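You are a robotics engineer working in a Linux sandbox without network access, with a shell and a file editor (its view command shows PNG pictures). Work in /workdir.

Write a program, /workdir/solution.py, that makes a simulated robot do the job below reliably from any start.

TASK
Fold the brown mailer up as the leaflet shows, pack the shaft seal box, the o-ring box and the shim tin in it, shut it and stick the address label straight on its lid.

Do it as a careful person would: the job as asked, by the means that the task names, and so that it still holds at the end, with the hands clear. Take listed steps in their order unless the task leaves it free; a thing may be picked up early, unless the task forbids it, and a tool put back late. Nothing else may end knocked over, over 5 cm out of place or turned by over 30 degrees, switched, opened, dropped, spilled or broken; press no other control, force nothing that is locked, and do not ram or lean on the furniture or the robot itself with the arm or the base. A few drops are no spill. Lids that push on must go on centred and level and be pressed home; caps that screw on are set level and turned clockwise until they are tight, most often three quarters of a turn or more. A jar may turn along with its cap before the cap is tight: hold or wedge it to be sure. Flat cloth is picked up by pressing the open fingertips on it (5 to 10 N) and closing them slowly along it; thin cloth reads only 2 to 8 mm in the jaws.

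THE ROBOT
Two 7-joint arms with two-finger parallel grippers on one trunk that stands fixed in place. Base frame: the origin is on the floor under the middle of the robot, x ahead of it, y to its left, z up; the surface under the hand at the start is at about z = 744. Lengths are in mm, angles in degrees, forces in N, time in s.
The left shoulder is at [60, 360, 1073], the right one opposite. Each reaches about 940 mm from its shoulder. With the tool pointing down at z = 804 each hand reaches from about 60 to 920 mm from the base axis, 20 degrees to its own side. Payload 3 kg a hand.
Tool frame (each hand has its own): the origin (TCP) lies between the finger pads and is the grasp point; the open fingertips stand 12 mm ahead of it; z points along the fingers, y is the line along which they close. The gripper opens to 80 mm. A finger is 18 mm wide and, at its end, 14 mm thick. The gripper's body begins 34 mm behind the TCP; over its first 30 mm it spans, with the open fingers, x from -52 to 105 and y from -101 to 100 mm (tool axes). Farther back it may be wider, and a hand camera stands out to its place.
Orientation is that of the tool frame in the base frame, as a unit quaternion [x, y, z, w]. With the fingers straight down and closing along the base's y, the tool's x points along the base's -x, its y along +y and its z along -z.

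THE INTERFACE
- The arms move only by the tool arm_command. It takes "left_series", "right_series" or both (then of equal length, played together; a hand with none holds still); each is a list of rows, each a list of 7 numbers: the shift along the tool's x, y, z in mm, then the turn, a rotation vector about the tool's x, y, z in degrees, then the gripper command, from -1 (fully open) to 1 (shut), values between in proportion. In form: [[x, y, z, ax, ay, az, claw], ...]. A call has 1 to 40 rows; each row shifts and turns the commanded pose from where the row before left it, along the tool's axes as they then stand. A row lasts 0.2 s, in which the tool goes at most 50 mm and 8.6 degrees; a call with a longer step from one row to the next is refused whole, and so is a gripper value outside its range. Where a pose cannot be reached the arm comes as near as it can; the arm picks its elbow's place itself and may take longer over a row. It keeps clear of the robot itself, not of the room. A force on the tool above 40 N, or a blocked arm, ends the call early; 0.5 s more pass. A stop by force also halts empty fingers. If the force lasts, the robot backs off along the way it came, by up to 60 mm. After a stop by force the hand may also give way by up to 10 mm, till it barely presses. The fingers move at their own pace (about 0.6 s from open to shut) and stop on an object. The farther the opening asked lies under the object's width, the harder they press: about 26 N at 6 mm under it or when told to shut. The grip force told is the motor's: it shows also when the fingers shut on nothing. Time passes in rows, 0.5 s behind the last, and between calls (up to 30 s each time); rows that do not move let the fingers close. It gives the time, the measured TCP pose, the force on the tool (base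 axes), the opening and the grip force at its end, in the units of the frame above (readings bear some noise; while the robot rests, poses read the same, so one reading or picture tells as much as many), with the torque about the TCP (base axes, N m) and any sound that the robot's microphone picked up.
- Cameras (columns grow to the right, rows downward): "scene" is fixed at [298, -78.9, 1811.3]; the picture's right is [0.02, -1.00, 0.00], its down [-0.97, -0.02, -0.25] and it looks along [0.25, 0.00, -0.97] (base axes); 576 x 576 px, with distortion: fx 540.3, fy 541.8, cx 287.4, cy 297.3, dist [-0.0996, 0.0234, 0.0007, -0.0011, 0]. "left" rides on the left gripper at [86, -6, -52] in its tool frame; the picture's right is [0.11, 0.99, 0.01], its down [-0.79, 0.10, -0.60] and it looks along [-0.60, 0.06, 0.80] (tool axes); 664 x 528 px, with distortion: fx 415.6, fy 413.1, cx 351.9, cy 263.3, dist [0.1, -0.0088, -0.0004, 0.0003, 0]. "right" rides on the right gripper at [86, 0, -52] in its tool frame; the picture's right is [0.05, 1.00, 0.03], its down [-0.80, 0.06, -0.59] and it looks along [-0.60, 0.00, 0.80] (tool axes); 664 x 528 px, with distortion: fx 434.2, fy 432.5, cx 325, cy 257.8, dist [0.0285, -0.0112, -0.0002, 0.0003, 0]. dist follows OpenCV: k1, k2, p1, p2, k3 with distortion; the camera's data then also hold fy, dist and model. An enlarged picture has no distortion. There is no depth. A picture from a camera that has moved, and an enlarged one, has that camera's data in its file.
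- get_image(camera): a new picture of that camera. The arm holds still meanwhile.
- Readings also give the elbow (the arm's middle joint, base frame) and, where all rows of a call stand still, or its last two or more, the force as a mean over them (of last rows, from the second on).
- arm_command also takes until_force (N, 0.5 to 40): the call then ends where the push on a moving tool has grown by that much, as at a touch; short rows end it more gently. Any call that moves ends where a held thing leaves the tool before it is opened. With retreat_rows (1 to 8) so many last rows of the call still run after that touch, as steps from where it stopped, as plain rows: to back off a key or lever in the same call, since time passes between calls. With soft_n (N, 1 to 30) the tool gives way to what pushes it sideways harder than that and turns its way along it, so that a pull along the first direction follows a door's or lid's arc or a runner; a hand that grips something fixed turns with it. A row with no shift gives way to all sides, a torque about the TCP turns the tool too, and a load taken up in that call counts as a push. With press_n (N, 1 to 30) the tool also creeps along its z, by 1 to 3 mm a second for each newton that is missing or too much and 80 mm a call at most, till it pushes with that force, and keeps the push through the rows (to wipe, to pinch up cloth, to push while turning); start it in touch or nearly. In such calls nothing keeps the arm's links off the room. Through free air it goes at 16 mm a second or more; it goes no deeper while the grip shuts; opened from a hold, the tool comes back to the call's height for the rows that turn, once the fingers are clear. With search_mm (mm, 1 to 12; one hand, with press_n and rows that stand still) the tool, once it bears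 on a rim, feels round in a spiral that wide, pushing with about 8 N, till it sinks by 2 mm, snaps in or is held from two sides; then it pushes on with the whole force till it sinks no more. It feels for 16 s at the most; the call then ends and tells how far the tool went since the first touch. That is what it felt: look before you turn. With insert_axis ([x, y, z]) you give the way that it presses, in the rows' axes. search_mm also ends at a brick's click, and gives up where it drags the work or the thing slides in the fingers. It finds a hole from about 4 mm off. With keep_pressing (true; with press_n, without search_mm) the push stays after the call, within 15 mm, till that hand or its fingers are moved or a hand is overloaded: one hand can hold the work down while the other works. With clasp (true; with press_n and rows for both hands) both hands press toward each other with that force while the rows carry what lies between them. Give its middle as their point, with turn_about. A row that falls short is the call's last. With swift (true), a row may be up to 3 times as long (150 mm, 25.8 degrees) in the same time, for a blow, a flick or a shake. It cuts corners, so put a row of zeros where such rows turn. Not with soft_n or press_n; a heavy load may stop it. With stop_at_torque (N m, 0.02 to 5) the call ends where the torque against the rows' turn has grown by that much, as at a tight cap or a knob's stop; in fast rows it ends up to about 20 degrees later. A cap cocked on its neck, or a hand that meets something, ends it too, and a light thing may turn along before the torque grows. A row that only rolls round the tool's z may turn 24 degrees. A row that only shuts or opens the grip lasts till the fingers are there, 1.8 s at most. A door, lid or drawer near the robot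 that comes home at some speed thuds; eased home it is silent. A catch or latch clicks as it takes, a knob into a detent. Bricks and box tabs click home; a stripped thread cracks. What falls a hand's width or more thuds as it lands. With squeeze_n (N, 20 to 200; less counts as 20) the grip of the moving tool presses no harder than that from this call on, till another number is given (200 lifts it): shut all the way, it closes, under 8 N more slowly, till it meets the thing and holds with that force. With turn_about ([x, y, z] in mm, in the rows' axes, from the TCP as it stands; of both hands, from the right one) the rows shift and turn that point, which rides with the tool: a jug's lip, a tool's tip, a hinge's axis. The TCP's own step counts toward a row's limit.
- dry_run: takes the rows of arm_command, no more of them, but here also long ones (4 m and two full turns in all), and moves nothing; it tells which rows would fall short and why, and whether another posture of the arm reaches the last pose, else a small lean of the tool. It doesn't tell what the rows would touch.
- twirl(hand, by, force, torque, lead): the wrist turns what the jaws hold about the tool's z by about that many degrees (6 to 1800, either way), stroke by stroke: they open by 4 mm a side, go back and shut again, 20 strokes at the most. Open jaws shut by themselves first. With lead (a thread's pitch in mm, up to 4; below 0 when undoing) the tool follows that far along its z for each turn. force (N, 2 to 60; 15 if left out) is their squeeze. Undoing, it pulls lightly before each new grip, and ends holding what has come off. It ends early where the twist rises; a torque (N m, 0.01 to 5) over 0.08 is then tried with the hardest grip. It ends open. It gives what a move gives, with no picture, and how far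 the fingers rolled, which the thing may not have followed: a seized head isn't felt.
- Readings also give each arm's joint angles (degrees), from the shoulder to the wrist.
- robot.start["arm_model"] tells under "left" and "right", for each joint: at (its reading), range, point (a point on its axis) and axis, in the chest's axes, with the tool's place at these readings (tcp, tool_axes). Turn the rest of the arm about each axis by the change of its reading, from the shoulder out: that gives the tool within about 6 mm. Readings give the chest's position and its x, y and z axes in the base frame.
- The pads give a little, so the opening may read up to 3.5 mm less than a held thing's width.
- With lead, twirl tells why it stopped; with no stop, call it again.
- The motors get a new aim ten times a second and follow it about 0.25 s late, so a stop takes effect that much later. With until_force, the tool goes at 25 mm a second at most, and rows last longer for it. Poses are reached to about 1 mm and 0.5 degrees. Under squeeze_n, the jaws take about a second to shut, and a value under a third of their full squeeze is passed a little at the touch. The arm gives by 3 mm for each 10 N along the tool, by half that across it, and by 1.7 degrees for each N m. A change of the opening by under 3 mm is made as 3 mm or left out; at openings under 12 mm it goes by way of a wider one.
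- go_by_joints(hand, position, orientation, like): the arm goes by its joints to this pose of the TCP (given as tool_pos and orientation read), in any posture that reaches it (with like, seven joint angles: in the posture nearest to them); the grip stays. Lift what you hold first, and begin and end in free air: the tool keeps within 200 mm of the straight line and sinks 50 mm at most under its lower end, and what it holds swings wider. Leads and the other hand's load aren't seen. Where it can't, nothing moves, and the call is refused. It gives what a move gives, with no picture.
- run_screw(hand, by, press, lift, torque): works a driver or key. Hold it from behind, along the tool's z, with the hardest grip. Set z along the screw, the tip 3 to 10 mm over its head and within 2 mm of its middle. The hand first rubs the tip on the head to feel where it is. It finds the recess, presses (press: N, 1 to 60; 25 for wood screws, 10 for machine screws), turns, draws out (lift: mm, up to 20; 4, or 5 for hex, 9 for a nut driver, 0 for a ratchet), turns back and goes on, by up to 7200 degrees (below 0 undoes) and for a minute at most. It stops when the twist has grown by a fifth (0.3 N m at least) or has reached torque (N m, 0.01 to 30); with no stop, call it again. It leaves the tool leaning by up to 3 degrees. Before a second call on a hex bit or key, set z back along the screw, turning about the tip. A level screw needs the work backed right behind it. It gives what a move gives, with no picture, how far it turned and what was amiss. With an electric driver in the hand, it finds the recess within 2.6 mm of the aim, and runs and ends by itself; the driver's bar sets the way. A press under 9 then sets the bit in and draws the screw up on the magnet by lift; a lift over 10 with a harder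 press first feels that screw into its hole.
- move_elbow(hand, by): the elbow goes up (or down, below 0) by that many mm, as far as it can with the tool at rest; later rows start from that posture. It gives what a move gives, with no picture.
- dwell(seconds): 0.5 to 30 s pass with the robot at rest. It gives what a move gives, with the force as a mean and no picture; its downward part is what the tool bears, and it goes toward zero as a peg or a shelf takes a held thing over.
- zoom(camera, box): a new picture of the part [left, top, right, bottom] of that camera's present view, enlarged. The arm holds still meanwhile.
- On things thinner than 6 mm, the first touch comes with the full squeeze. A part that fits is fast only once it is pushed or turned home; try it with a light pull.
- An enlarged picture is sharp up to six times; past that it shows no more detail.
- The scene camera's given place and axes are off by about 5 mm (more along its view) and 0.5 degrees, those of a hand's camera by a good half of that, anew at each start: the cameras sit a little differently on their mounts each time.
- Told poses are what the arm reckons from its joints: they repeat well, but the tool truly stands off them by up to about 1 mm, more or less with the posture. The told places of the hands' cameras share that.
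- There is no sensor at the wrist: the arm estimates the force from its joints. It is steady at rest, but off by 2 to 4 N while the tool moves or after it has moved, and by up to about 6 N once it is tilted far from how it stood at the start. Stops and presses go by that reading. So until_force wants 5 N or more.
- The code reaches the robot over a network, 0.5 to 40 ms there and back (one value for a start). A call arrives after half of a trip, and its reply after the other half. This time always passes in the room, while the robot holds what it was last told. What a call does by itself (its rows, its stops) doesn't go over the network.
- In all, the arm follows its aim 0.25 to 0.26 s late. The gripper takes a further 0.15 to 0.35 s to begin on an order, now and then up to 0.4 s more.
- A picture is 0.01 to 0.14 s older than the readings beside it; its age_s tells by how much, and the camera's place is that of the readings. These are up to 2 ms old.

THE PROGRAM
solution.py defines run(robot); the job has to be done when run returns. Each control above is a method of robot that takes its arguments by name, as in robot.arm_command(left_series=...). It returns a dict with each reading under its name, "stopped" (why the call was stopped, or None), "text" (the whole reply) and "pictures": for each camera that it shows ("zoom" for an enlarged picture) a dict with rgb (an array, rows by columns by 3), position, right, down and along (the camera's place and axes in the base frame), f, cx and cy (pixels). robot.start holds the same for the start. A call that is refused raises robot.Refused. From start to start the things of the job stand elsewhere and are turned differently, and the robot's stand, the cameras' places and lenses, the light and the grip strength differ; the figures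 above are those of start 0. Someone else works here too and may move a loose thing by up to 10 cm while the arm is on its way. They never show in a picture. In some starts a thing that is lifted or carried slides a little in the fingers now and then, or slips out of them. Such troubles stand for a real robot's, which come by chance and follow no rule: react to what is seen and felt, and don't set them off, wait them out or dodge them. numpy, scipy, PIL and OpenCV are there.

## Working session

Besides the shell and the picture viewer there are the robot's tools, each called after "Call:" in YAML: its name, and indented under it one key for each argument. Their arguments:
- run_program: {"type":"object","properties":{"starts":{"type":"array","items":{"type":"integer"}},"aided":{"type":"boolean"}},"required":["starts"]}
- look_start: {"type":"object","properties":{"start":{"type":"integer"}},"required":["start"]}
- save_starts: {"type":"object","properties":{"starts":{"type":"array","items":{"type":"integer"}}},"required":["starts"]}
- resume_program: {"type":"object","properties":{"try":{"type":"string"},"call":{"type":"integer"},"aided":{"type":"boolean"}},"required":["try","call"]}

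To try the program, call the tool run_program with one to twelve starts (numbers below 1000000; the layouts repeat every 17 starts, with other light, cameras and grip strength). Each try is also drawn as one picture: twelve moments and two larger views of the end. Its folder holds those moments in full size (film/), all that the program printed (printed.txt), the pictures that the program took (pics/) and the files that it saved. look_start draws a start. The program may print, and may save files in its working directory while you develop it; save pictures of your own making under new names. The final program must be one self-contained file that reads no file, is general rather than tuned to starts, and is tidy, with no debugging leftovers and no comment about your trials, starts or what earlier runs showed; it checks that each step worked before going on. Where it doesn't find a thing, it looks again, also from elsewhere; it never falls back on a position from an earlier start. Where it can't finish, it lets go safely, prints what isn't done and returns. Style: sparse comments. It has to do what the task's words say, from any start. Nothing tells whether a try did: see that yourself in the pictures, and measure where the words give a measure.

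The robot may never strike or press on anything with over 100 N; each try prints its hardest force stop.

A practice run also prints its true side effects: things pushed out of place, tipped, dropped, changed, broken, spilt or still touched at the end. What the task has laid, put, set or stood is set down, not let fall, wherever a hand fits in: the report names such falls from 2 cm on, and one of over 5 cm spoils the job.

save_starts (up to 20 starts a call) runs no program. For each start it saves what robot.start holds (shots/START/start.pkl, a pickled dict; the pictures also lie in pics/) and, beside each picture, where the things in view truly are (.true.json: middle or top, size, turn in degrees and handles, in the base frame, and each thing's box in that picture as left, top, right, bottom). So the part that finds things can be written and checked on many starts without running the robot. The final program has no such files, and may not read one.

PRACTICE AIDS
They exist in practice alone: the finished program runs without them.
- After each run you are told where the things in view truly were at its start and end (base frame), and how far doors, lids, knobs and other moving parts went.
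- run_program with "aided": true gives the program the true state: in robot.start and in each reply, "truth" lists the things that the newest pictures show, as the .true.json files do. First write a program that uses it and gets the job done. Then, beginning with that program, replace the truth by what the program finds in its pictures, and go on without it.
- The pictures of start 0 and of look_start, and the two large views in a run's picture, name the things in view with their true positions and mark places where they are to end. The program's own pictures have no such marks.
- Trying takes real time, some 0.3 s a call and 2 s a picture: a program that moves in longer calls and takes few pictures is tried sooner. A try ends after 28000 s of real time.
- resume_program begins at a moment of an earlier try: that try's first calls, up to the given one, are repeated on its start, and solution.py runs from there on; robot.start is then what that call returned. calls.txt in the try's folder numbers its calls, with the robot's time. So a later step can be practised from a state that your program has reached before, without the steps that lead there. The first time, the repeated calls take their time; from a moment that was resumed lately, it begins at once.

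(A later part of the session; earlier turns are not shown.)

Call:
run_program:
  starts: [204,205,206,207,208,209,210,211,212,213,214,215]

```text
start 204: the program ran to its end; ended at 902 s after 603 calls; force stops 0; side effects: none; picture: runs/103_start204/film.png
truly, at the start (base frame, mm): brown mailer middle [491.0, -153.0, 746.0], turned -80.0 degrees; shaft seal box middle [556.0, 132.0, 754.0], turned -136.0 degrees; brown mailer inside top [495.0, -152.0, 747.0], turned -80.0 degrees; o-ring box middle [678.0, 228.0, 753.0], turned -42.0 degrees; shim tin middle [584.0, 208.0, 752.0], turned -35.0 degrees; address label middle [621.0, -365.0, 819.0], turned -129.0 degrees; label feeder middle [653.0, -391.0, 782.0], turned -129.0 degrees; brown mailer right wall top middle [519.0, -310.0, 746.0], turned to 0.0 degrees (shut 90.0, open 0.0); brown mailer right back ear middle [599.0, -251.0, 746.0], turned to 0.0 degrees (shut 90.0, open 0.0); brown mailer right inner wall middle [525.0, -344.0, 746.0], turned to 0.0 degrees (shut 90.0, open 0.0); brown mailer right outer wall middle [513.0, -276.0, 746.0], turned to -0.0 degrees (shut 90.0, open 0.0); brown mailer right lid wing middle [687.0, -224.0, 746.0], turned to 0.0 degrees (shut 90.0, open 0.0); brown mailer right front ear middle [424.0, -283.0, 746.0], turned to -0.0 degrees (shut 90.0, open 0.0); brown mailer back wall middle [580.0, -136.0, 746.0], turned to -0.0 degrees (shut 90.0, open 0.0); brown mailer lid middle [667.0, -121.0, 746.0], turned to -0.0 degrees (shut 90.0, open 0.0); brown mailer front wall middle [402.0, -169.0, 746.0], turned to 0.0 degrees (shut 90.0, open 0.0)
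truly, at the end (base frame, mm): brown mailer middle [526.0, 39.0, 746.0], turned -105.0 degrees; address label middle [519.0, 21.0, 808.0], turned -105.0 degrees; brown mailer left wall top middle [550.0, 126.0, 809.0], turned to 86.8 degrees (shut 90.0, open 0.0); brown mailer right wall top middle [502.0, -48.0, 809.0], turned to 81.6 degrees (shut 90.0, open 0.0); brown mailer left front ear middle [518.0, 134.0, 776.0], turned to 89.5 degrees (shut 90.0, open 0.0); label feeder middle [653.0, -391.0, 782.0], turned -129.0 degrees; brown mailer left outer wall middle [551.0, 129.0, 777.0], turned to 89.6 degrees (shut 90.0, open 0.0); brown mailer left lid wing middle [548.0, 118.0, 783.0], turned to 89.1 degrees (shut 90.0, open 0.0); brown mailer left inner wall middle [549.0, 122.0, 778.0], turned to 92.5 degrees (shut 90.0, open 0.0); brown mailer right outer wall middle [501.0, -52.0, 777.0], turned to 89.6 degrees (shut 90.0, open 0.0); brown mailer right lid wing middle [505.0, -41.0, 783.0], turned to 89.9 degrees (shut 90.0, open 0.0); brown mailer right inner wall middle [503.0, -45.0, 779.0], turned to 97.7 degrees (shut 90.0, open 0.0); brown mailer lid middle [526.0, 39.0, 806.0], turned to 91.1 degrees (shut 90.0, open 0.0); brown mailer front wall middle [469.0, 54.0, 777.0], turned to 89.2 degrees (shut 90.0, open 0.0); brown mailer tuck flap middle [471.0, 54.0, 776.0], turned to 88.5 degrees (shut 90.0, open 0.0); brown mailer back wall middle [582.0, 23.0, 777.0], turned to 91.2 degrees (shut 90.0, open 0.0)
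truly, parts that move: brown mailer right wall top turns from 90 (shut) to 0 (open) degrees: 0 at the start, 0 to 96.5 on the way, 81.6 at the end; brown mailer right back ear turns from 90 (shut) to 0 (open) degrees: 0 at the start, -35.4 to 149.6 on the way, 89.5 at the end; brown mailer right inner wall turns from 90 (shut) to 0 (open) degrees: 0 at the start, 0 to 109.7 on the way, 97.7 at the end; brown mailer right outer wall turns from 90 (shut) to 0 (open) degrees: -0 at the start, -0.2 to 90.4 on the way, 89.6 at the end; brown mailer right lid wing turns from 90 (shut) to 0 (open) degrees: 0 at the start, 0 to 153.1 on the way, 89.9 at the end; brown mailer right front ear turns from 90 (shut) to 0 (open) degrees: -0 at the start, -0 to 152.8 on the way, 89.5 at the end; brown mailer back wall turns from 90 (shut) to 0 (open) degrees: -0 at the start, -0.1 to 150 on the way, 91.2 at the end; brown mailer lid turns from 90 (shut) to 0 (open) degrees: -0 at the start, -117 to 91.5 on the way, 91.1 at the end

start 205: the program ran to its end; ended at 996 s after 666 calls; force stops 0; side effects: none; picture: runs/103_start205/film.png
truly, at the start (base frame, mm): brown mailer middle [491.0, 109.0, 738.0], turned -174.0 degrees; shaft seal box middle [461.0, 314.0, 746.0], turned 170.0 degrees; brown mailer inside top [492.0, 105.0, 740.0], turned -174.0 degrees; o-ring box middle [638.0, 330.0, 746.0], turned -61.0 degrees; shim tin middle [386.0, 312.0, 746.0], turned -145.0 degrees; address label middle [342.0, -312.0, 812.0], turned -103.0 degrees; brown mailer lid middle [511.0, -70.0, 738.0], turned to -0.0 degrees (shut 90.0, open 0.0); brown mailer back wall middle [501.0, 18.0, 738.0], turned to -0.0 degrees (shut 90.0, open 0.0);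 brown mailer right lid wing middle [406.0, -82.0, 738.0], turned to 0.0 degrees (shut 90.0, open 0.0); brown mailer right back ear middle [385.0, 7.0, 738.0], turned to 0.0 degrees (shut 90.0, open 0.0); brown mailer tuck flap middle [520.0, -155.0, 738.0], turned to -0.0 degrees (shut 90.0, open 0.0); brown mailer left lid wing middle [615.0, -59.0, 738.0], turned to 0.0 degrees (shut 90.0, open 0.0); brown mailer left back ear middle [616.0, 32.0, 738.0], turned to 0.0 degrees (shut 90.0, open 0.0); brown mailer right outer wall middle [367.0, 95.0, 738.0], turned to -0.0 degrees (shut 90.0, open 0.0); brown mailer right wall top middle [332.0, 91.0, 738.0], turned to -0.0 degrees (shut 90.0, open 0.0); brown mailer left outer wall middle [616.0, 122.0, 738.0], turned to -0.0 degrees (shut 90.0, open 0.0)
truly, at the end (base frame, mm): brown mailer middle [523.0, -52.0, 738.0], turned -107.0 degrees; address label middle [517.0, -68.0, 801.0], turned -106.0 degrees; label feeder middle [382.0, -321.0, 774.0], turned -103.0 degrees; brown mailer left wall top middle [549.0, 35.0, 802.0], turned to 82.0 degrees (shut 90.0, open 0.0); brown mailer right wall top middle [498.0, -138.0, 802.0], turned to 86.4 degrees (shut 90.0, open 0.0); brown mailer left outer wall middle [550.0, 38.0, 770.0], turned to 89.6 degrees (shut 90.0, open 0.0); brown mailer left lid wing middle [547.0, 27.0, 776.0], turned to 90.7 degrees (shut 90.0, open 0.0); brown mailer left inner wall middle [548.0, 31.0, 771.0], turned to 97.3 degrees (shut 90.0, open 0.0); brown mailer right outer wall middle [497.0, -141.0, 770.0], turned to 89.6 degrees (shut 90.0, open 0.0); brown mailer right lid wing middle [501.0, -130.0, 776.0], turned to 90.8 degrees (shut 90.0, open 0.0); brown mailer right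 inner wall middle [499.0, -134.0, 771.0], turned to 92.9 degrees (shut 90.0, open 0.0); brown mailer lid middle [524.0, -52.0, 799.0], turned to 91.2 degrees (shut 90.0, open 0.0); brown mailer front wall middle [467.0, -35.0, 770.0], turned to 89.3 degrees (shut 90.0, open 0.0); brown mailer tuck flap middle [469.0, -35.0, 769.0], turned to 88.4 degrees (shut 90.0, open 0.0); brown mailer back wall middle [579.0, -68.0, 770.0], turned to 91.1 degrees (shut 90.0, open 0.0)
truly, parts that move: brown mailer lid turns from 90 (shut) to 0 (open) degrees: -0 at the start, -116.4 to 91.5 on the way, 91.2 at the end; brown mailer back wall turns from 90 (shut) to 0 (open) degrees: -0 at the start, -0 to 149.2 on the way, 91.1 at the end; brown mailer right lid wing turns from 90 (shut) to 0 (open) degrees: 0 at the start, 0 to 154 on the way, 90.8 at the end; brown mailer right back ear turns from 90 (shut) to 0 (open) degrees: 0 at the start, -32.2 to 152.8 on the way, 89.5 at the end; brown mailer tuck flap turns from 90 (shut) to 0 (open) degrees: -0 at the start, -0.2 to 133 on the way, 88.4 at the end; brown mailer left lid wing turns from 90 (shut) to 0 (open) degrees: 0 at the start, -0.3 to 155.6 on the way, 90.7 at the end; brown mailer left back ear turns from 90 (shut) to 0 (open) degrees: 0 at the start, -32.2 to 154.1 on the way, 89.5 at the end; brown mailer right outer wall turns from 90 (shut) to 0 (open) degrees: -0 at the start, -0 to 90.4 on the way, 89.6 at the end

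start 206: the program ran to its end; ended at 986 s after 657 calls; force stops 1, the hardest at 46 N; side effects: none; picture: runs/103_start206/film.png
truly, at the start (base frame, mm): brown mailer middle [507.0, 47.0, 738.0], turned -101.0 degrees; shaft seal box middle [405.0, 345.0, 746.0], turned -42.0 degrees; brown mailer inside top [511.0, 46.0, 739.0], turned -101.0 degrees; o-ring box middle [531.0, 398.0, 745.0], turned -133.0 degrees; shim tin middle [661.0, 313.0, 745.0], turned 175.0 degrees; address label middle [680.0, -230.0, 811.0], turned -50.0 degrees; brown mailer right outer wall middle [483.0, -76.0, 738.0], turned to -0.0 degrees (shut 90.0, open 0.0); brown mailer right wall top middle [476.0, -110.0, 738.0], turned to 0.0 degrees (shut 90.0, open 0.0); brown mailer right back ear middle [572.0, -85.0, 738.0], turned to 0.0 degrees (shut 90.0, open 0.0); brown mailer right inner wall middle [469.0, -144.0, 738.0], turned to 0.0 degrees (shut 90.0, open 0.0); brown mailer front wall middle [418.0, 64.0, 738.0], turned to 0.0 degrees (shut 90.0, open 0.0); brown mailer back wall middle [596.0, 29.0, 738.0], turned to -0.0 degrees (shut 90.0, open 0.0); brown mailer left inner wall middle [544.0, 237.0, 738.0], turned to 0.0 degrees (shut 90.0, open 0.0); brown mailer left wall top middle [537.0, 203.0, 738.0], turned to 0.0 degrees (shut 90.0, open 0.0); brown mailer left front ear middle [441.0, 178.0, 738.0], turned to -0.0 degrees (shut 90.0, open 0.0); brown mailer right lid wing middle [663.0, -91.0, 738.0], turned to 0.0 degrees (shut 90.0, open 0.0)
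truly, at the end (base frame, mm): brown mailer middle [496.0, 160.0, 738.0], turned -121.0 degrees; address label middle [486.0, 141.0, 800.0], turned -121.0 degrees; brown mailer left wall top middle [542.0, 238.0, 801.0], turned to 84.5 degrees (shut 90.0, open 0.0); brown mailer right wall top middle [449.0, 83.0, 801.0], turned to 81.4 degrees (shut 90.0, open 0.0); brown mailer left lid wing middle [539.0, 230.0, 775.0], turned to 90.0 degrees (shut 90.0, open 0.0); brown mailer left outer wall middle [544.0, 240.0, 770.0], turned to 89.6 degrees (shut 90.0, open 0.0); brown mailer left inner wall middle [540.0, 234.0, 771.0], turned to 94.8 degrees (shut 90.0, open 0.0); brown mailer right outer wall middle [447.0, 81.0, 770.0], turned to 89.6 degrees (shut 90.0, open 0.0); brown mailer right lid wing middle [453.0, 90.0, 775.0], turned to 89.1 degrees (shut 90.0, open 0.0); brown mailer lid middle [496.0, 160.0, 799.0], turned to 91.3 degrees (shut 90.0, open 0.0); brown mailer right inner wall middle [451.0, 87.0, 771.0], turned to 97.9 degrees (shut 90.0, open 0.0); brown mailer front wall middle [445.0, 191.0, 769.0], turned to 89.4 degrees (shut 90.0, open 0.0); brown mailer tuck flap middle [447.0, 190.0, 768.0], turned to 88.3 degrees (shut 90.0, open 0.0); label feeder middle [711.0, -204.0, 774.0], turned -50.0 degrees; brown mailer back wall middle [546.0, 130.0, 770.0], turned to 91.0 degrees (shut 90.0, open 0.0)
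truly, parts that move: brown mailer right outer wall turns from 90 (shut) to 0 (open) degrees: -0 at the start, -0 to 90.4 on the way, 89.6 at the end; brown mailer right wall top turns from 90 (shut) to 0 (open) degrees: 0 at the start, 0 to 90.2 on the way, 81.4 at the end; brown mailer right back ear turns from 90 (shut) to 0 (open) degrees: 0 at the start, -28.2 to 148.8 on the way, 89.5 at the end; brown mailer right inner wall turns from 90 (shut) to 0 (open) degrees: 0 at the start, 0 to 109.8 on the way, 97.9 at the end; brown mailer front wall turns from 90 (shut) to 0 (open) degrees: 0 at the start, 0 to 127.4 on the way, 89.4 at the end; brown mailer back wall turns from 90 (shut) to 0 (open) degrees: -0 at the start, -0 to 148.3 on the way, 91 at the end; brown mailer left inner wall turns from 90 (shut) to 0 (open) degrees: 0 at the start, 0 to 108.5 on the way, 94.8 at the end; brown mailer left wall top turns from 90 (shut) to 0 (open) degrees: 0 at the start, -0.2 to 98.4 on the way, 84.5 at the end
Trying to fold and lock the right side: the o-ring box is not gripped

start 207: the program ran to its end; ended at 1100 s after 728 calls; force stops 1, the hardest at 63 N; side effects: none; picture: runs/103_start207/film.png
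truly, at the start (base frame, mm): brown mailer middle [557.0, -10.0, 749.0], turned 43.0 degrees; shaft seal box middle [350.0, 300.0, 757.0], turned 125.0 degrees; brown mailer inside top [555.0, -7.0, 751.0], turned 43.0 degrees; o-ring box middle [479.0, 342.0, 757.0], turned 1.0 degrees; shim tin middle [562.0, 287.0, 757.0], turned 91.0 degrees; address label middle [513.0, -346.0, 823.0], turned -117.0 degrees; brown mailer right lid wing middle [513.0, 194.0, 749.0], turned to 0.0 degrees (shut 90.0, open 0.0); brown mailer tuck flap middle [378.0, 184.0, 749.0], turned to -0.0 degrees (shut 90.0, open 0.0); brown mailer left front ear middle [533.0, -154.0, 749.0], turned to -0.0 degrees (shut 90.0, open 0.0); brown mailer front wall middle [619.0, -76.0, 749.0], turned to 0.0 degrees (shut 90.0, open 0.0); brown mailer left outer wall middle [466.0, -95.0, 749.0], turned to -0.0 degrees (shut 90.0, open 0.0); brown mailer lid middle [436.0, 122.0, 749.0], turned to -0.0 degrees (shut 90.0, open 0.0); brown mailer right back ear middle [582.0, 134.0, 749.0], turned to 0.0 degrees (shut 90.0, open 0.0); brown mailer left wall top middle [440.0, -119.0, 749.0], turned to 0.0 degrees (shut 90.0, open 0.0); brown mailer left inner wall middle [415.0, -142.0, 749.0], turned to 0.0 degrees (shut 90.0, open 0.0); brown mailer left back ear middle [412.0, -23.0, 749.0], turned to 0.0 degrees (shut 90.0, open 0.0)
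truly, at the end (base frame, mm): brown mailer middle [497.0, -51.0, 749.0], turned -106.0 degrees; address label middle [491.0, -69.0, 812.0], turned -106.0 degrees; label feeder middle [549.0, -364.0, 785.0], turned -117.0 degrees; brown mailer left wall top middle [522.0, 36.0, 813.0], turned to 88.1 degrees (shut 90.0, open 0.0); brown mailer right wall top middle [471.0, -137.0, 813.0], turned to 82.1 degrees (shut 90.0, open 0.0); brown mailer left outer wall middle [523.0, 39.0, 781.0], turned to 89.6 degrees (shut 90.0, open 0.0); brown mailer left lid wing middle [520.0, 28.0, 787.0], turned to 89.1 degrees (shut 90.0, open 0.0); brown mailer left inner wall middle [521.0, 32.0, 782.0], turned to 91.2 degrees (shut 90.0, open 0.0); brown mailer right outer wall middle [471.0, -140.0, 781.0], turned to 89.6 degrees (shut 90.0, open 0.0); brown mailer right lid wing middle [475.0, -128.0, 787.0], turned to 93.6 degrees (shut 90.0, open 0.0); brown mailer right inner wall middle [473.0, -134.0, 782.0], turned to 97.2 degrees (shut 90.0, open 0.0); brown mailer lid middle [497.0, -51.0, 810.0], turned to 91.1 degrees (shut 90.0, open 0.0); brown mailer front wall middle [440.0, -34.0, 781.0], turned to 89.2 degrees (shut 90.0, open 0.0); brown mailer tuck flap middle [443.0, -35.0, 780.0], turned to 88.5 degrees (shut 90.0, open 0.0); brown mailer back wall middle [553.0, -67.0, 781.0], turned to 91.2 degrees (shut 90.0, open 0.0)
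truly, parts that move: brown mailer right lid wing turns from 90 (shut) to 0 (open) degrees: 0 at the start, 0 to 158.7 on the way, 93.6 at the end; brown mailer tuck flap turns from 90 (shut) to 0 (open) degrees: -0 at the start, -0.4 to 133.6 on the way, 88.5 at the end; brown mailer left front ear turns from 90 (shut) to 0 (open) degrees: -0 at the start, -0.1 to 152.3 on the way, 89.5 at the end; brown mailer front wall turns from 90 (shut) to 0 (open) degrees: 0 at the start, -0.1 to 127.8 on the way, 89.2 at the end; brown mailer left outer wall turns from 90 (shut) to 0 (open) degrees: -0 at the start, -0.1 to 90.4 on the way, 89.6 at the end; brown mailer lid turns from 90 (shut) to 0 (open) degrees: -0 at the start, -117.6 to 91.5 on the way, 91.1 at the end; brown mailer right back ear turns from 90 (shut) to 0 (open) degrees: 0 at the start, -29.8 to 152.1 on the way, 89.5 at the end; brown mailer left wall top turns from 90 (shut) to 0 (open) degrees: 0 at the start, -0.2 to 98.5 on the way, 88.1 at the end

start 208: the program ran to its end; ended at 999 s after 662 calls; force stops 0; side effects: none; picture: runs/103_start208/film.png
truly, at the start (base frame, mm): brown mailer middle [380.0, -17.0, 735.0], turned -104.0 degrees; shaft seal box middle [433.0, 347.0, 743.0], turned 133.0 degrees; brown mailer inside top [384.0, -18.0, 737.0], turned -104.0 degrees; o-ring box middle [620.0, 299.0, 742.0], turned 139.0 degrees; shim tin middle [624.0, 193.0, 743.0], turned 170.0 degrees; address label middle [526.0, -319.0, 809.0], turned -120.0 degrees; mailer leaflet middle [840.0, -123.0, 866.0], turned -86.0 degrees; brown mailer tuck flap middle [637.0, -81.0, 735.0], turned to -0.0 degrees (shut 90.0, open 0.0); brown mailer lid middle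 [554.0, -60.0, 735.0], turned to -0.0 degrees (shut 90.0, open 0.0); brown mailer right lid wing middle [529.0, -163.0, 735.0], turned to 0.0 degrees (shut 90.0, open 0.0); brown mailer left lid wing middle [580.0, 42.0, 735.0], turned to 0.0 degrees (shut 90.0, open 0.0); label feeder middle [562.0, -340.0, 771.0], turned -120.0 degrees; brown mailer back wall middle [468.0, -39.0, 735.0], turned to -0.0 degrees (shut 90.0, open 0.0); brown mailer right back ear middle [438.0, -151.0, 735.0], turned to 0.0 degrees (shut 90.0, open 0.0); brown mailer left inner wall middle [427.0, 171.0, 735.0], turned to 0.0 degrees (shut 90.0, open 0.0); brown mailer left wall top middle [418.0, 138.0, 735.0], turned to 0.0 degrees (shut 90.0, open 0.0)
truly, at the end (base frame, mm): brown mailer middle [497.0, -51.0, 735.0], turned -107.0 degrees; address label middle [491.0, -68.0, 798.0], turned -106.0 degrees; label feeder middle [562.0, -340.0, 771.0], turned -120.0 degrees; brown mailer left wall top middle [523.0, 36.0, 799.0], turned to 82.5 degrees (shut 90.0, open 0.0); brown mailer right wall top middle [471.0, -137.0, 799.0], turned to 80.5 degrees (shut 90.0, open 0.0); brown mailer left outer wall middle [524.0, 39.0, 767.0], turned to 89.6 degrees (shut 90.0, open 0.0); brown mailer left lid wing middle [522.0, 28.0, 773.0], turned to 89.1 degrees (shut 90.0, open 0.0); brown mailer left inner wall middle [522.0, 32.0, 768.0], turned to 96.8 degrees (shut 90.0, open 0.0); brown mailer right outer wall middle [471.0, -140.0, 767.0], turned to 89.6 degrees (shut 90.0, open 0.0); brown mailer right lid wing middle [475.0, -130.0, 773.0], turned to 90.2 degrees (shut 90.0, open 0.0); brown mailer right inner wall middle [473.0, -134.0, 768.0], turned to 98.8 degrees (shut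 90.0, open 0.0); brown mailer lid middle [498.0, -51.0, 796.0], turned to 91.3 degrees (shut 90.0, open 0.0); brown mailer front wall middle [440.0, -34.0, 766.0], turned to 89.4 degrees (shut 90.0, open 0.0); brown mailer tuck flap middle [443.0, -35.0, 766.0], turned to 88.3 degrees (shut 90.0, open 0.0); brown mailer back wall middle [553.0, -68.0, 767.0], turned to 91.0 degrees (shut 90.0, open 0.0)
truly, parts that move: brown mailer tuck flap turns from 90 (shut) to 0 (open) degrees: -0 at the start, -2.7 to 133.2 on the way, 88.3 at the end; brown mailer lid turns from 90 (shut) to 0 (open) degrees: -0 at the start, -116.9 to 91.4 on the way, 91.3 at the end; brown mailer right lid wing turns from 90 (shut) to 0 (open) degrees: 0 at the start, 0 to 153.3 on the way, 90.2 at the end; brown mailer left lid wing turns from 90 (shut) to 0 (open) degrees: 0 at the start, -0.7 to 153.2 on the way, 89.1 at the end; brown mailer back wall turns from 90 (shut) to 0 (open) degrees: -0 at the start, -0 to 150.9 on the way, 91 at the end; brown mailer right back ear turns from 90 (shut) to 0 (open) degrees: 0 at the start, -38.7 to 149.9 on the way, 89.5 at the end; brown mailer left inner wall turns from 90 (shut) to 0 (open) degrees: 0 at the start, 0 to 108.9 on the way, 96.8 at the end; brown mailer left wall top turns from 90 (shut) to 0 (open) degrees: 0 at the start, -0.2 to 98.9 on the way, 82.5 at the end
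While packing, the shim tin slipped out
Trying to pack the shim tin: the shim tin is not in the mailer

start 209: the program ran to its end; ended at 1014 s after 678 calls; force stops 0; side effects: none; picture: runs/103_start209/film.png
truly, at the start (base frame, mm): brown mailer middle [452.0, -4.0, 744.0], turned -112.0 degrees; shaft seal box middle [406.0, 227.0, 751.0], turned -11.0 degrees; brown mailer inside top [456.0, -6.0, 745.0], turned -112.0 degrees; o-ring box middle [678.0, 153.0, 751.0], turned -105.0 degrees; shim tin middle [357.0, 166.0, 751.0], turned 19.0 degrees; address label middle [581.0, -270.0, 817.0], turned -96.0 degrees; label feeder middle [622.0, -274.0, 780.0], turned -96.0 degrees; brown mailer right lid wing middle [579.0, -170.0, 744.0], turned to 0.0 degrees (shut 90.0, open 0.0); brown mailer left inner wall middle [526.0, 175.0, 744.0], turned to 0.0 degrees (shut 90.0, open 0.0); brown mailer left wall top middle [513.0, 143.0, 744.0], turned to 0.0 degrees (shut 90.0, open 0.0); brown mailer left outer wall middle [500.0, 111.0, 744.0], turned to -0.0 degrees (shut 90.0, open 0.0); brown mailer lid middle [618.0, -72.0, 744.0], turned to -0.0 degrees (shut 90.0, open 0.0); brown mailer left front ear middle [414.0, 137.0, 744.0], turned to -0.0 degrees (shut 90.0, open 0.0); brown mailer tuck flap middle [697.0, -105.0, 744.0], turned to -0.0 degrees (shut 90.0, open 0.0); brown mailer right back ear middle [491.0, -146.0, 744.0], turned to 0.0 degrees (shut 90.0, open 0.0); brown mailer back wall middle [536.0, -39.0, 744.0], turned to -0.0 degrees (shut 90.0, open 0.0)
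truly, at the end (base frame, mm): brown mailer middle [527.0, 8.0, 744.0], turned -106.0 degrees; address label middle [522.0, -12.0, 806.0], turned -107.0 degrees; label feeder middle [621.0, -274.0, 780.0], turned -96.0 degrees; brown mailer left wall top middle [553.0, 94.0, 807.0], turned to 81.2 degrees (shut 90.0, open 0.0); brown mailer right wall top middle [502.0, -79.0, 807.0], turned to 80.4 degrees (shut 90.0, open 0.0); brown mailer left outer wall middle [554.0, 98.0, 776.0], turned to 89.6 degrees (shut 90.0, open 0.0); brown mailer left lid wing middle [551.0, 87.0, 781.0], turned to 89.1 degrees (shut 90.0, open 0.0); brown mailer left inner wall middle [552.0, 91.0, 777.0], turned to 98.1 degrees (shut 90.0, open 0.0); brown mailer right outer wall middle [501.0, -82.0, 776.0], turned to 89.6 degrees (shut 90.0, open 0.0); brown mailer right lid wing middle [505.0, -71.0, 781.0], turned to 90.4 degrees (shut 90.0, open 0.0); brown mailer right inner wall middle [503.0, -75.0, 777.0], turned to 98.8 degrees (shut 90.0, open 0.0); brown mailer right front ear middle [471.0, -70.0, 774.0], turned to 89.5 degrees (shut 90.0, open 0.0); brown mailer lid middle [528.0, 8.0, 804.0], turned to 91.3 degrees (shut 90.0, open 0.0); brown mailer front wall middle [471.0, 24.0, 775.0], turned to 89.4 degrees (shut 90.0, open 0.0); brown mailer tuck flap middle [473.0, 23.0, 774.0], turned to 88.3 degrees (shut 90.0, open 0.0); brown mailer back wall middle [584.0, -9.0, 775.0], turned to 91.0 degrees (shut 90.0, open 0.0)
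truly, parts that move: brown mailer right lid wing turns from 90 (shut) to 0 (open) degrees: 0 at the start, 0 to 153.4 on the way, 90.4 at the end; brown mailer left inner wall turns from 90 (shut) to 0 (open) degrees: 0 at the start, 0 to 109.9 on the way, 98.1 at the end; brown mailer left wall top turns from 90 (shut) to 0 (open) degrees: 0 at the start, -0.2 to 98.1 on the way, 81.2 at the end; brown mailer left outer wall turns from 90 (shut) to 0 (open) degrees: -0 at the start, -0.2 to 90.4 on the way, 89.6 at the end; brown mailer lid turns from 90 (shut) to 0 (open) degrees: -0 at the start, -117.4 to 91.5 on the way, 91.3 at the end; brown mailer left front ear turns from 90 (shut) to 0 (open) degrees: -0 at the start, -0 to 153.2 on the way, 89.5 at the end; brown mailer tuck flap turns from 90 (shut) to 0 (open) degrees: -0 at the start, -0 to 133.5 on the way, 88.3 at the end; brown mailer right back ear turns from 90 (shut) to 0 (open) degrees: 0 at the start, -30.4 to 149.6 on the way, 89.5 at the end

start 210: the program ran to its end; ended at 967 s after 645 calls; force stops 0; side effects: none; picture: runs/103_start210/film.png
truly, at the start (base frame, mm): brown mailer middle [525.0, -54.0, 751.0], turned -77.0 degrees; shaft seal box middle [713.0, 213.0, 759.0], turned -62.0 degrees; brown mailer inside top [529.0, -53.0, 753.0], turned -77.0 degrees; o-ring box middle [592.0, 296.0, 758.0], turned 131.0 degrees; shim tin middle [374.0, 262.0, 758.0], turned -72.0 degrees; address label middle [678.0, -276.0, 825.0], turned -94.0 degrees; brown mailer right front ear middle [465.0, -187.0, 751.0], turned to -0.0 degrees (shut 90.0, open 0.0); brown mailer right outer wall middle [554.0, -175.0, 751.0], turned to -0.0 degrees (shut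 90.0, open 0.0); brown mailer right wall top middle [562.0, -209.0, 751.0], turned to 0.0 degrees (shut 90.0, open 0.0); brown mailer right inner wall middle [570.0, -243.0, 751.0], turned to 0.0 degrees (shut 90.0, open 0.0); brown mailer front wall middle [437.0, -74.0, 751.0], turned to 0.0 degrees (shut 90.0, open 0.0); brown mailer right back ear middle [639.0, -146.0, 751.0], turned to 0.0 degrees (shut 90.0, open 0.0); brown mailer back wall middle [614.0, -33.0, 751.0], turned to -0.0 degrees (shut 90.0, open 0.0); label feeder middle [718.0, -278.0, 787.0], turned -94.0 degrees; brown mailer left inner wall middle [481.0, 135.0, 751.0], turned to 0.0 degrees (shut 90.0, open 0.0); brown mailer right lid wing middle [725.0, -115.0, 751.0], turned to 0.0 degrees (shut 90.0, open 0.0)
truly, at the end (base frame, mm): brown mailer middle [530.0, 40.0, 751.0], turned -106.0 degrees; address label middle [526.0, 19.0, 814.0], turned -105.0 degrees; brown mailer left wall top middle [554.0, 126.0, 814.0], turned to 87.1 degrees (shut 90.0, open 0.0); brown mailer right wall top middle [506.0, -47.0, 815.0], turned to 81.3 degrees (shut 90.0, open 0.0); brown mailer left outer wall middle [555.0, 130.0, 783.0], turned to 89.6 degrees (shut 90.0, open 0.0); brown mailer left lid wing middle [553.0, 119.0, 788.0], turned to 89.1 degrees (shut 90.0, open 0.0); brown mailer left inner wall middle [553.0, 123.0, 783.0], turned to 92.3 degrees (shut 90.0, open 0.0); label feeder middle [718.0, -278.0, 787.0], turned -94.0 degrees; brown mailer right outer wall middle [505.0, -51.0, 783.0], turned to 89.6 degrees (shut 90.0, open 0.0); brown mailer right lid wing middle [509.0, -40.0, 788.0], turned to 89.5 degrees (shut 90.0, open 0.0); brown mailer right inner wall middle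 [507.0, -44.0, 784.0], turned to 97.9 degrees (shut 90.0, open 0.0); brown mailer right front ear middle [474.0, -38.0, 782.0], turned to 89.5 degrees (shut 90.0, open 0.0); brown mailer lid middle [531.0, 39.0, 812.0], turned to 91.2 degrees (shut 90.0, open 0.0); brown mailer front wall middle [473.0, 56.0, 782.0], turned to 89.3 degrees (shut 90.0, open 0.0); brown mailer tuck flap middle [476.0, 55.0, 781.0], turned to 88.4 degrees (shut 90.0, open 0.0); brown mailer back wall middle [586.0, 24.0, 783.0], turned to 91.1 degrees (shut 90.0, open 0.0)
truly, parts that move: brown mailer right front ear turns from 90 (shut) to 0 (open) degrees: -0 at the start, -0 to 152.8 on the way, 89.5 at the end; brown mailer right outer wall turns from 90 (shut) to 0 (open) degrees: -0 at the start, -1 to 90.4 on the way, 89.6 at the end; brown mailer right wall top turns from 90 (shut) to 0 (open) degrees: 0 at the start, -0.1 to 97.8 on the way, 81.3 at the end; brown mailer right inner wall turns from 90 (shut) to 0 (open) degrees: 0 at the start, -0.1 to 103.6 on the way, 97.9 at the end; brown mailer front wall turns from 90 (shut) to 0 (open) degrees: 0 at the start, 0 to 127.7 on the way, 89.3 at the end; brown mailer right back ear turns from 90 (shut) to 0 (open) degrees: 0 at the start, -34.1 to 150.8 on the way, 89.5 at the end; brown mailer back wall turns from 90 (shut) to 0 (open) degrees: -0 at the start, -0 to 149.7 on the way, 91.1 at the end; brown mailer left inner wall turns from 90 (shut) to 0 (open) degrees: 0 at the start, 0 to 109.7 on the way, 92.3 at the end
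Trying to pack the shaft seal box: the shaft seal box is not gripped

start 211: the program ran to its end; ended at 977 s after 637 calls; force stops 0; side effects: none; picture: runs/103_start211/film.png
truly, at the start (base frame, mm): brown mailer middle [514.0, 74.0, 741.0], turned -38.0 degrees; shaft seal box middle [426.0, 507.0, 748.0], turned 66.0 degrees; brown mailer inside top [516.0, 77.0, 743.0], turned -38.0 degrees; o-ring box middle [595.0, 405.0, 749.0], turned 22.0 degrees; shim tin middle [422.0, 332.0, 749.0], turned -151.0 degrees; address label middle [715.0, -159.0, 815.0], turned -78.0 degrees; brown mailer right front ear middle [550.0, -68.0, 741.0], turned to -0.0 degrees (shut 90.0, open 0.0); brown mailer right outer wall middle [612.0, -3.0, 741.0], turned to -0.0 degrees (shut 90.0, open 0.0); brown mailer right wall top middle [640.0, -25.0, 741.0], turned to 0.0 degrees (shut 90.0, open 0.0); brown mailer front wall middle [458.0, 3.0, 741.0], turned to 0.0 degrees (shut 90.0, open 0.0); brown mailer right inner wall middle [667.0, -46.0, 741.0], turned to 0.0 degrees (shut 90.0, open 0.0); brown mailer right back ear middle [660.0, 73.0, 741.0], turned to 0.0 degrees (shut 90.0, open 0.0); brown mailer back wall middle [570.0, 145.0, 741.0], turned to -0.0 degrees (shut 90.0, open 0.0); brown mailer left lid wing middle [542.0, 281.0, 741.0], turned to 0.0 degrees (shut 90.0, open 0.0); label feeder middle [754.0, -151.0, 777.0], turned -78.0 degrees; brown mailer left front ear middle [367.0, 76.0, 741.0], turned to -0.0 degrees (shut 90.0, open 0.0)
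truly, at the end (base frame, mm): brown mailer middle [498.0, 128.0, 741.0], turned -121.0 degrees; address label middle [486.0, 112.0, 804.0], turned -121.0 degrees; brown mailer left wall top middle [544.0, 205.0, 805.0], turned to 81.3 degrees (shut 90.0, open 0.0); brown mailer right wall top middle [451.0, 51.0, 805.0], turned to 81.0 degrees (shut 90.0, open 0.0); brown mailer left lid wing middle [541.0, 198.0, 779.0], turned to 89.1 degrees (shut 90.0, open 0.0); brown mailer left outer wall middle [546.0, 208.0, 773.0], turned to 89.6 degrees (shut 90.0, open 0.0); brown mailer left inner wall middle [542.0, 202.0, 774.0], turned to 97.9 degrees (shut 90.0, open 0.0); brown mailer right outer wall middle [449.0, 48.0, 773.0], turned to 89.6 degrees (shut 90.0, open 0.0); brown mailer right lid wing middle [456.0, 58.0, 779.0], turned to 91.9 degrees (shut 90.0, open 0.0); brown mailer right inner wall middle [453.0, 54.0, 774.0], turned to 98.3 degrees (shut 90.0, open 0.0); brown mailer lid middle [498.0, 128.0, 802.0], turned to 91.1 degrees (shut 90.0, open 0.0); brown mailer front wall middle [447.0, 159.0, 773.0], turned to 89.2 degrees (shut 90.0, open 0.0); brown mailer tuck flap middle [449.0, 157.0, 772.0], turned to 88.5 degrees (shut 90.0, open 0.0); label feeder middle [754.0, -151.0, 777.0], turned -78.0 degrees; brown mailer back wall middle [547.0, 98.0, 773.0], turned to 91.2 degrees (shut 90.0, open 0.0)
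truly, parts that move: brown mailer right front ear turns from 90 (shut) to 0 (open) degrees: -0 at the start, -0 to 152.4 on the way, 89.5 at the end; brown mailer right outer wall turns from 90 (shut) to 0 (open) degrees: -0 at the start, -0 to 90.4 on the way, 89.6 at the end; brown mailer right wall top turns from 90 (shut) to 0 (open) degrees: 0 at the start, 0 to 98.4 on the way, 81 at the end; brown mailer front wall turns from 90 (shut) to 0 (open) degrees: 0 at the start, 0 to 127.8 on the way, 89.2 at the end; brown mailer right inner wall turns from 90 (shut) to 0 (open) degrees: 0 at the start, 0 to 109.9 on the way, 98.3 at the end; brown mailer right back ear turns from 90 (shut) to 0 (open) degrees: 0 at the start, -29.1 to 152.2 on the way, 89.5 at the end; brown mailer back wall turns from 90 (shut) to 0 (open) degrees: -0 at the start, -0 to 148.5 on the way, 91.2 at the end; brown mailer left lid wing turns from 90 (shut) to 0 (open) degrees: 0 at the start, -0.1 to 153.9 on the way, 89.1 at the end

start 212: the program ran to its end; ended at 973 s after 648 calls; force stops 0; side effects: none; picture: runs/103_start212/film.png
truly, at the start (base frame, mm): brown mailer middle [427.0, 191.0, 745.0], turned -91.0 degrees; shaft seal box middle [556.0, 434.0, 752.0], turned 62.0 degrees; brown mailer inside top [431.0, 191.0, 746.0], turned -91.0 degrees; o-ring box middle [361.0, 470.0, 751.0], turned 55.0 degrees; shim tin middle [445.0, 505.0, 752.0], turned -96.0 degrees; address label middle [456.0, -200.0, 818.0], turned -78.0 degrees; brown mailer right lid wing middle [606.0, 83.0, 745.0], turned to 0.0 degrees (shut 90.0, open 0.0); brown mailer right back ear middle [515.0, 74.0, 745.0], turned to 0.0 degrees (shut 90.0, open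 0.0); brown mailer left inner wall middle [428.0, 385.0, 745.0], turned to 0.0 degrees (shut 90.0, open 0.0); brown mailer lid middle [606.0, 189.0, 745.0], turned to -0.0 degrees (shut 90.0, open 0.0); brown mailer left wall top middle [428.0, 350.0, 745.0], turned to 0.0 degrees (shut 90.0, open 0.0); brown mailer tuck flap middle [691.0, 188.0, 745.0], turned to -0.0 degrees (shut 90.0, open 0.0); brown mailer right wall top middle [425.0, 31.0, 745.0], turned to 0.0 degrees (shut 90.0, open 0.0); brown mailer right inner wall middle [425.0, -4.0, 745.0], turned to 0.0 degrees (shut 90.0, open 0.0); brown mailer back wall middle [517.0, 190.0, 745.0], turned to -0.0 degrees (shut 90.0, open 0.0); brown mailer right outer wall middle [425.0, 66.0, 745.0], turned to -0.0 degrees (shut 90.0, open 0.0)
truly, at the end (base frame, mm): brown mailer middle [528.0, 39.0, 745.0], turned -106.0 degrees; address label middle [520.0, 21.0, 807.0], turned -106.0 degrees; label feeder middle [495.0, -191.0, 781.0], turned -79.0 degrees; brown mailer left wall top middle [553.0, 126.0, 808.0], turned to 81.2 degrees (shut 90.0, open 0.0); brown mailer right wall top middle [504.0, -47.0, 808.0], turned to 77.6 degrees (shut 90.0, open 0.0); brown mailer left outer wall middle [553.0, 129.0, 776.0], turned to 89.6 degrees (shut 90.0, open 0.0); brown mailer left lid wing middle [551.0, 118.0, 782.0], turned to 89.1 degrees (shut 90.0, open 0.0); brown mailer left inner wall middle [551.0, 122.0, 778.0], turned to 98.1 degrees (shut 90.0, open 0.0); brown mailer right outer wall middle [503.0, -51.0, 776.0], turned to 89.7 degrees (shut 90.0, open 0.0); brown mailer right lid wing middle [506.0, -40.0, 782.0], turned to 89.1 degrees (shut 90.0, open 0.0); brown mailer right inner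 wall middle [505.0, -44.0, 778.0], turned to 101.6 degrees (shut 90.0, open 0.0); brown mailer lid middle [528.0, 39.0, 805.0], turned to 91.3 degrees (shut 90.0, open 0.0); brown mailer front wall middle [471.0, 55.0, 776.0], turned to 89.4 degrees (shut 90.0, open 0.0); brown mailer tuck flap middle [474.0, 55.0, 775.0], turned to 88.3 degrees (shut 90.0, open 0.0); brown mailer back wall middle [584.0, 23.0, 776.0], turned to 91.0 degrees (shut 90.0, open 0.0); mailer leaflet middle [873.0, 226.0, 876.0], turned -84.0 degrees
truly, parts that move: brown mailer right lid wing turns from 90 (shut) to 0 (open) degrees: 0 at the start, 0 to 152.1 on the way, 89.1 at the end; brown mailer right back ear turns from 90 (shut) to 0 (open) degrees: 0 at the start, -32.4 to 145 on the way, 89.5 at the end; brown mailer left inner wall turns from 90 (shut) to 0 (open) degrees: 0 at the start, -0.1 to 110.8 on the way, 98.1 at the end; brown mailer lid turns from 90 (shut) to 0 (open) degrees: -0 at the start, -116.2 to 91.5 on the way, 91.3 at the end; brown mailer left wall top turns from 90 (shut) to 0 (open) degrees: 0 at the start, -0.2 to 98.4 on the way, 81.2 at the end; brown mailer tuck flap turns from 90 (shut) to 0 (open) degrees: -0 at the start, -0 to 133 on the way, 88.3 at the end; brown mailer right wall top turns from 90 (shut) to 0 (open) degrees: 0 at the start, 0 to 80.2 on the way, 77.6 at the end; brown mailer right inner wall turns from 90 (shut) to 0 (open) degrees: 0 at the start, 0 to 115.9 on the way, 101.6 at the end

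start 213: the program ran to its end; ended at 1008 s after 655 calls; force stops 0; side effects: none; picture: runs/103_start213/film.png
truly, at the start (base frame, mm): brown mailer middle [428.0, 21.0, 747.0], turned -133.0 degrees; shaft seal box middle [662.0, 98.0, 755.0], turned -39.0 degrees; brown mailer inside top [431.0, 19.0, 749.0], turned -133.0 degrees; o-ring box middle [685.0, 197.0, 754.0], turned 125.0 degrees; shim tin middle [496.0, 338.0, 754.0], turned -146.0 degrees; address label middle [561.0, -312.0, 821.0], turned -131.0 degrees; brown mailer tuck flap middle [622.0, -158.0, 747.0], turned to -0.0 degrees (shut 90.0, open 0.0); label feeder middle [592.0, -338.0, 783.0], turned -131.0 degrees; brown mailer lid middle [560.0, -100.0, 747.0], turned to -0.0 degrees (shut 90.0, open 0.0); brown mailer right lid wing middle [489.0, -178.0, 747.0], turned to 0.0 degrees (shut 90.0, open 0.0); brown mailer left lid wing middle [632.0, -23.0, 747.0], turned to 0.0 degrees (shut 90.0, open 0.0); mailer leaflet middle [870.0, -140.0, 878.0], turned -103.0 degrees; brown mailer back wall middle [495.0, -40.0, 747.0], turned to -0.0 degrees (shut 90.0, open 0.0); brown mailer right back ear middle [415.0, -125.0, 747.0], turned to 0.0 degrees (shut 90.0, open 0.0); brown mailer left back ear middle [572.0, 46.0, 747.0], turned to 0.0 degrees (shut 90.0, open 0.0); brown mailer left inner wall middle [560.0, 164.0, 747.0], turned to 0.0 degrees (shut 90.0, open 0.0)
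truly, at the end (base frame, mm): brown mailer middle [524.0, 41.0, 747.0], turned -107.0 degrees; address label middle [517.0, 23.0, 809.0], turned -107.0 degrees; label feeder middle [591.0, -338.0, 783.0], turned -131.0 degrees; brown mailer left wall top middle [550.0, 127.0, 811.0], turned to 83.1 degrees (shut 90.0, open 0.0); brown mailer right wall top middle [498.0, -45.0, 811.0], turned to 80.9 degrees (shut 90.0, open 0.0); brown mailer left front ear middle [518.0, 137.0, 778.0], turned to 89.5 degrees (shut 90.0, open 0.0); brown mailer left outer wall middle [551.0, 130.0, 779.0], turned to 89.6 degrees (shut 90.0, open 0.0); brown mailer left lid wing middle [548.0, 119.0, 784.0], turned to 89.8 degrees (shut 90.0, open 0.0); brown mailer left inner wall middle [549.0, 124.0, 780.0], turned to 96.2 degrees (shut 90.0, open 0.0); brown mailer right outer wall middle [497.0, -49.0, 779.0], turned to 89.6 degrees (shut 90.0, open 0.0); brown mailer right lid wing middle [501.0, -37.0, 784.0], turned to 90.8 degrees (shut 90.0, open 0.0); brown mailer right inner wall middle [499.0, -42.0, 780.0], turned to 98.4 degrees (shut 90.0, open 0.0); brown mailer right front ear middle [466.0, -36.0, 778.0], turned to 89.5 degrees (shut 90.0, open 0.0); brown mailer lid middle [524.0, 41.0, 808.0], turned to 91.1 degrees (shut 90.0, open 0.0); brown mailer front wall middle [467.0, 58.0, 778.0], turned to 89.2 degrees (shut 90.0, open 0.0); brown mailer tuck flap middle [470.0, 57.0, 777.0], turned to 88.5 degrees (shut 90.0, open 0.0)
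truly, parts that move: brown mailer tuck flap turns from 90 (shut) to 0 (open) degrees: -0 at the start, -0.1 to 133.5 on the way, 88.5 at the end; brown mailer lid turns from 90 (shut) to 0 (open) degrees: -0 at the start, -117.3 to 91.5 on the way, 91.1 at the end; brown mailer right lid wing turns from 90 (shut) to 0 (open) degrees: 0 at the start, 0 to 154.4 on the way, 90.8 at the end; brown mailer left lid wing turns from 90 (shut) to 0 (open) degrees: 0 at the start, -0.2 to 156 on the way, 89.8 at the end; brown mailer back wall turns from 90 (shut) to 0 (open) degrees: -0 at the start, -0.1 to 149.9 on the way, 91.2 at the end; brown mailer right back ear turns from 90 (shut) to 0 (open) degrees: 0 at the start, -34.7 to 151.3 on the way, 89.5 at the end; brown mailer left back ear turns from 90 (shut) to 0 (open) degrees: 0 at the start, -34.7 to 154.7 on the way, 89.5 at the end; brown mailer left inner wall turns from 90 (shut) to 0 (open) degrees: 0 at the start, 0 to 110 on the way, 96.2 at the end

start 214: the program ran to its end; ended at 922 s after 613 calls; force stops 1, the hardest at 40 N; side effects: none; picture: runs/103_start214/film.png
truly, at the start (base frame, mm): brown mailer middle [544.0, -34.0, 748.0], turned -107.0 degrees; shaft seal box middle [747.0, 170.0, 756.0], turned 139.0 degrees; brown mailer inside top [548.0, -35.0, 750.0], turned -107.0 degrees; o-ring box middle [519.0, 348.0, 756.0], turned 135.0 degrees; shim tin middle [700.0, 289.0, 756.0], turned 71.0 degrees; address label middle [570.0, -322.0, 822.0], turned -106.0 degrees; brown mailer right outer wall middle [507.0, -153.0, 748.0], turned to -0.0 degrees (shut 90.0, open 0.0); brown mailer right wall top middle [497.0, -186.0, 748.0], turned to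 0.0 degrees (shut 90.0, open 0.0); brown mailer right inner wall middle [486.0, -219.0, 748.0], turned to 0.0 degrees (shut 90.0, open 0.0); brown mailer right back ear middle [595.0, -171.0, 748.0], turned to 0.0 degrees (shut 90.0, open 0.0); brown mailer right front ear middle [424.0, -118.0, 748.0], turned to -0.0 degrees (shut 90.0, open 0.0); label feeder middle [609.0, -333.0, 784.0], turned -106.0 degrees; brown mailer back wall middle [631.0, -61.0, 748.0], turned to -0.0 degrees (shut 90.0, open 0.0); brown mailer right lid wing middle [685.0, -188.0, 748.0], turned to 0.0 degrees (shut 90.0, open 0.0); brown mailer front wall middle [458.0, -7.0, 748.0], turned to 0.0 degrees (shut 90.0, open 0.0); brown mailer lid middle [716.0, -87.0, 748.0], turned to -0.0 degrees (shut 90.0, open 0.0)
truly, at the end (base frame, mm): brown mailer middle [523.0, 8.0, 748.0], turned -106.0 degrees; address label middle [516.0, -12.0, 811.0], turned -107.0 degrees; label feeder middle [609.0, -333.0, 784.0], turned -106.0 degrees; brown mailer left wall top middle [547.0, 95.0, 812.0], turned to 80.7 degrees (shut 90.0, open 0.0); brown mailer right wall top middle [498.0, -78.0, 812.0], turned to 86.4 degrees (shut 90.0, open 0.0); brown mailer left front ear middle [516.0, 104.0, 779.0], turned to 89.5 degrees (shut 90.0, open 0.0); brown mailer left outer wall middle [548.0, 98.0, 780.0], turned to 89.6 degrees (shut 90.0, open 0.0); brown mailer left lid wing middle [546.0, 87.0, 786.0], turned to 89.8 degrees (shut 90.0, open 0.0); brown mailer left inner wall middle [546.0, 91.0, 781.0], turned to 98.6 degrees (shut 90.0, open 0.0); brown mailer right outer wall middle [497.0, -82.0, 780.0], turned to 89.6 degrees (shut 90.0, open 0.0); brown mailer right lid wing middle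 [500.0, -71.0, 786.0], turned to 89.1 degrees (shut 90.0, open 0.0); brown mailer right inner wall middle [499.0, -75.0, 781.0], turned to 93.0 degrees (shut 90.0, open 0.0); brown mailer lid middle [523.0, 8.0, 809.0], turned to 91.3 degrees (shut 90.0, open 0.0); brown mailer front wall middle [466.0, 25.0, 780.0], turned to 89.4 degrees (shut 90.0, open 0.0); brown mailer tuck flap middle [468.0, 24.0, 779.0], turned to 88.3 degrees (shut 90.0, open 0.0); brown mailer back wall middle [579.0, -8.0, 780.0], turned to 91.0 degrees (shut 90.0, open 0.0)
truly, parts that move: brown mailer right outer wall turns from 90 (shut) to 0 (open) degrees: -0 at the start, -0 to 90.4 on the way, 89.6 at the end; brown mailer right wall top turns from 90 (shut) to 0 (open) degrees: 0 at the start, -0.1 to 96.2 on the way, 86.4 at the end; brown mailer right inner wall turns from 90 (shut) to 0 (open) degrees: 0 at the start, 0 to 109.8 on the way, 93 at the end; brown mailer right back ear turns from 90 (shut) to 0 (open) degrees: 0 at the start, -33.7 to 150 on the way, 89.5 at the end; brown mailer right front ear turns from 90 (shut) to 0 (open) degrees: -0 at the start, -0 to 152.9 on the way, 89.5 at the end; brown mailer back wall turns from 90 (shut) to 0 (open) degrees: -0 at the start, -0 to 149.7 on the way, 91 at the end; brown mailer right lid wing turns from 90 (shut) to 0 (open) degrees: 0 at the start, 0 to 149.2 on the way, 89.1 at the end; brown mailer front wall turns from 90 (shut) to 0 (open) degrees: 0 at the start, 0 to 127.7 on the way, 89.4 at the end

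start 215: the program ran to its end; ended at 914 s after 599 calls; force stops 0; side effects: none; picture: runs/103_start215/film.png
truly, at the start (base frame, mm): brown mailer middle [562.0, -6.0, 743.0], turned -120.0 degrees; shaft seal box middle [830.0, 296.0, 750.0], turned 180.0 degrees; brown mailer inside top [566.0, -8.0, 744.0], turned -120.0 degrees; o-ring box middle [757.0, 395.0, 750.0], turned -178.0 degrees; shim tin middle [783.0, 175.0, 749.0], turned -115.0 degrees; address label middle [566.0, -310.0, 816.0], turned -92.0 degrees; brown mailer right wall top middle [481.0, -144.0, 743.0], turned to 0.0 degrees (shut 90.0, open 0.0); brown mailer right inner wall middle [464.0, -173.0, 743.0], turned to 0.0 degrees (shut 90.0, open 0.0); brown mailer right outer wall middle [499.0, -114.0, 743.0], turned to -0.0 degrees (shut 90.0, open 0.0); brown mailer right back ear middle [580.0, -151.0, 743.0], turned to 0.0 degrees (shut 90.0, open 0.0); label feeder middle [606.0, -312.0, 779.0], turned -92.0 degrees; brown mailer right front ear middle [426.0, -61.0, 743.0], turned to -0.0 degrees (shut 90.0, open 0.0); brown mailer left front ear middle [544.0, 139.0, 743.0], turned to -0.0 degrees (shut 90.0, open 0.0); brown mailer right lid wing middle [664.0, -188.0, 743.0], turned to 0.0 degrees (shut 90.0, open 0.0); brown mailer back wall middle [640.0, -52.0, 743.0], turned to -0.0 degrees (shut 90.0, open 0.0); brown mailer left inner wall middle [660.0, 162.0, 743.0], turned to 0.0 degrees (shut 90.0, open 0.0)
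truly, at the end (base frame, mm): brown mailer middle [525.0, 9.0, 743.0], turned -105.0 degrees; address label middle [519.0, -9.0, 805.0], turned -106.0 degrees; label feeder middle [606.0, -312.0, 779.0], turned -92.0 degrees; brown mailer left wall top middle [549.0, 96.0, 806.0], turned to 81.1 degrees (shut 90.0, open 0.0); brown mailer right wall top middle [501.0, -78.0, 806.0], turned to 83.3 degrees (shut 90.0, open 0.0); brown mailer left outer wall middle [550.0, 99.0, 775.0], turned to 89.6 degrees (shut 90.0, open 0.0); brown mailer left lid wing middle [548.0, 88.0, 780.0], turned to 89.1 degrees (shut 90.0, open 0.0); brown mailer left inner wall middle [548.0, 93.0, 776.0], turned to 98.2 degrees (shut 90.0, open 0.0); brown mailer right outer wall middle [500.0, -81.0, 775.0], turned to 89.6 degrees (shut 90.0, open 0.0); brown mailer right lid wing middle [504.0, -70.0, 780.0], turned to 89.1 degrees (shut 90.0, open 0.0); brown mailer right inner wall middle [502.0, -74.0, 776.0], turned to 96.0 degrees (shut 90.0, open 0.0); brown mailer lid middle [525.0, 9.0, 803.0], turned to 91.2 degrees (shut 90.0, open 0.0); brown mailer front wall middle [468.0, 25.0, 774.0], turned to 89.3 degrees (shut 90.0, open 0.0); brown mailer tuck flap middle [471.0, 24.0, 773.0], turned to 88.4 degrees (shut 90.0, open 0.0); brown mailer back wall middle [581.0, -6.0, 774.0], turned to 91.1 degrees (shut 90.0, open 0.0)
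truly, parts that move: brown mailer right wall top turns from 90 (shut) to 0 (open) degrees: 0 at the start, 0 to 94 on the way, 83.3 at the end; brown mailer right inner wall turns from 90 (shut) to 0 (open) degrees: 0 at the start, 0 to 107.9 on the way, 96 at the end; brown mailer right outer wall turns from 90 (shut) to 0 (open) degrees: -0 at the start, -0.3 to 90.4 on the way, 89.6 at the end; brown mailer right back ear turns from 90 (shut) to 0 (open) degrees: 0 at the start, -30.5 to 150.2 on the way, 89.5 at the end; brown mailer right front ear turns from 90 (shut) to 0 (open) degrees: -0 at the start, -0 to 151.9 on the way, 89.5 at the end; brown mailer left front ear turns from 90 (shut) to 0 (open) degrees: -0 at the start, -0 to 153.9 on the way, 89.5 at the end; brown mailer right lid wing turns from 90 (shut) to 0 (open) degrees: 0 at the start, 0 to 150.9 on the way, 89.1 at the end; brown mailer back wall turns from 90 (shut) to 0 (open) degrees: -0 at the start, -0 to 148.8 on the way, 91.1 at the end
```

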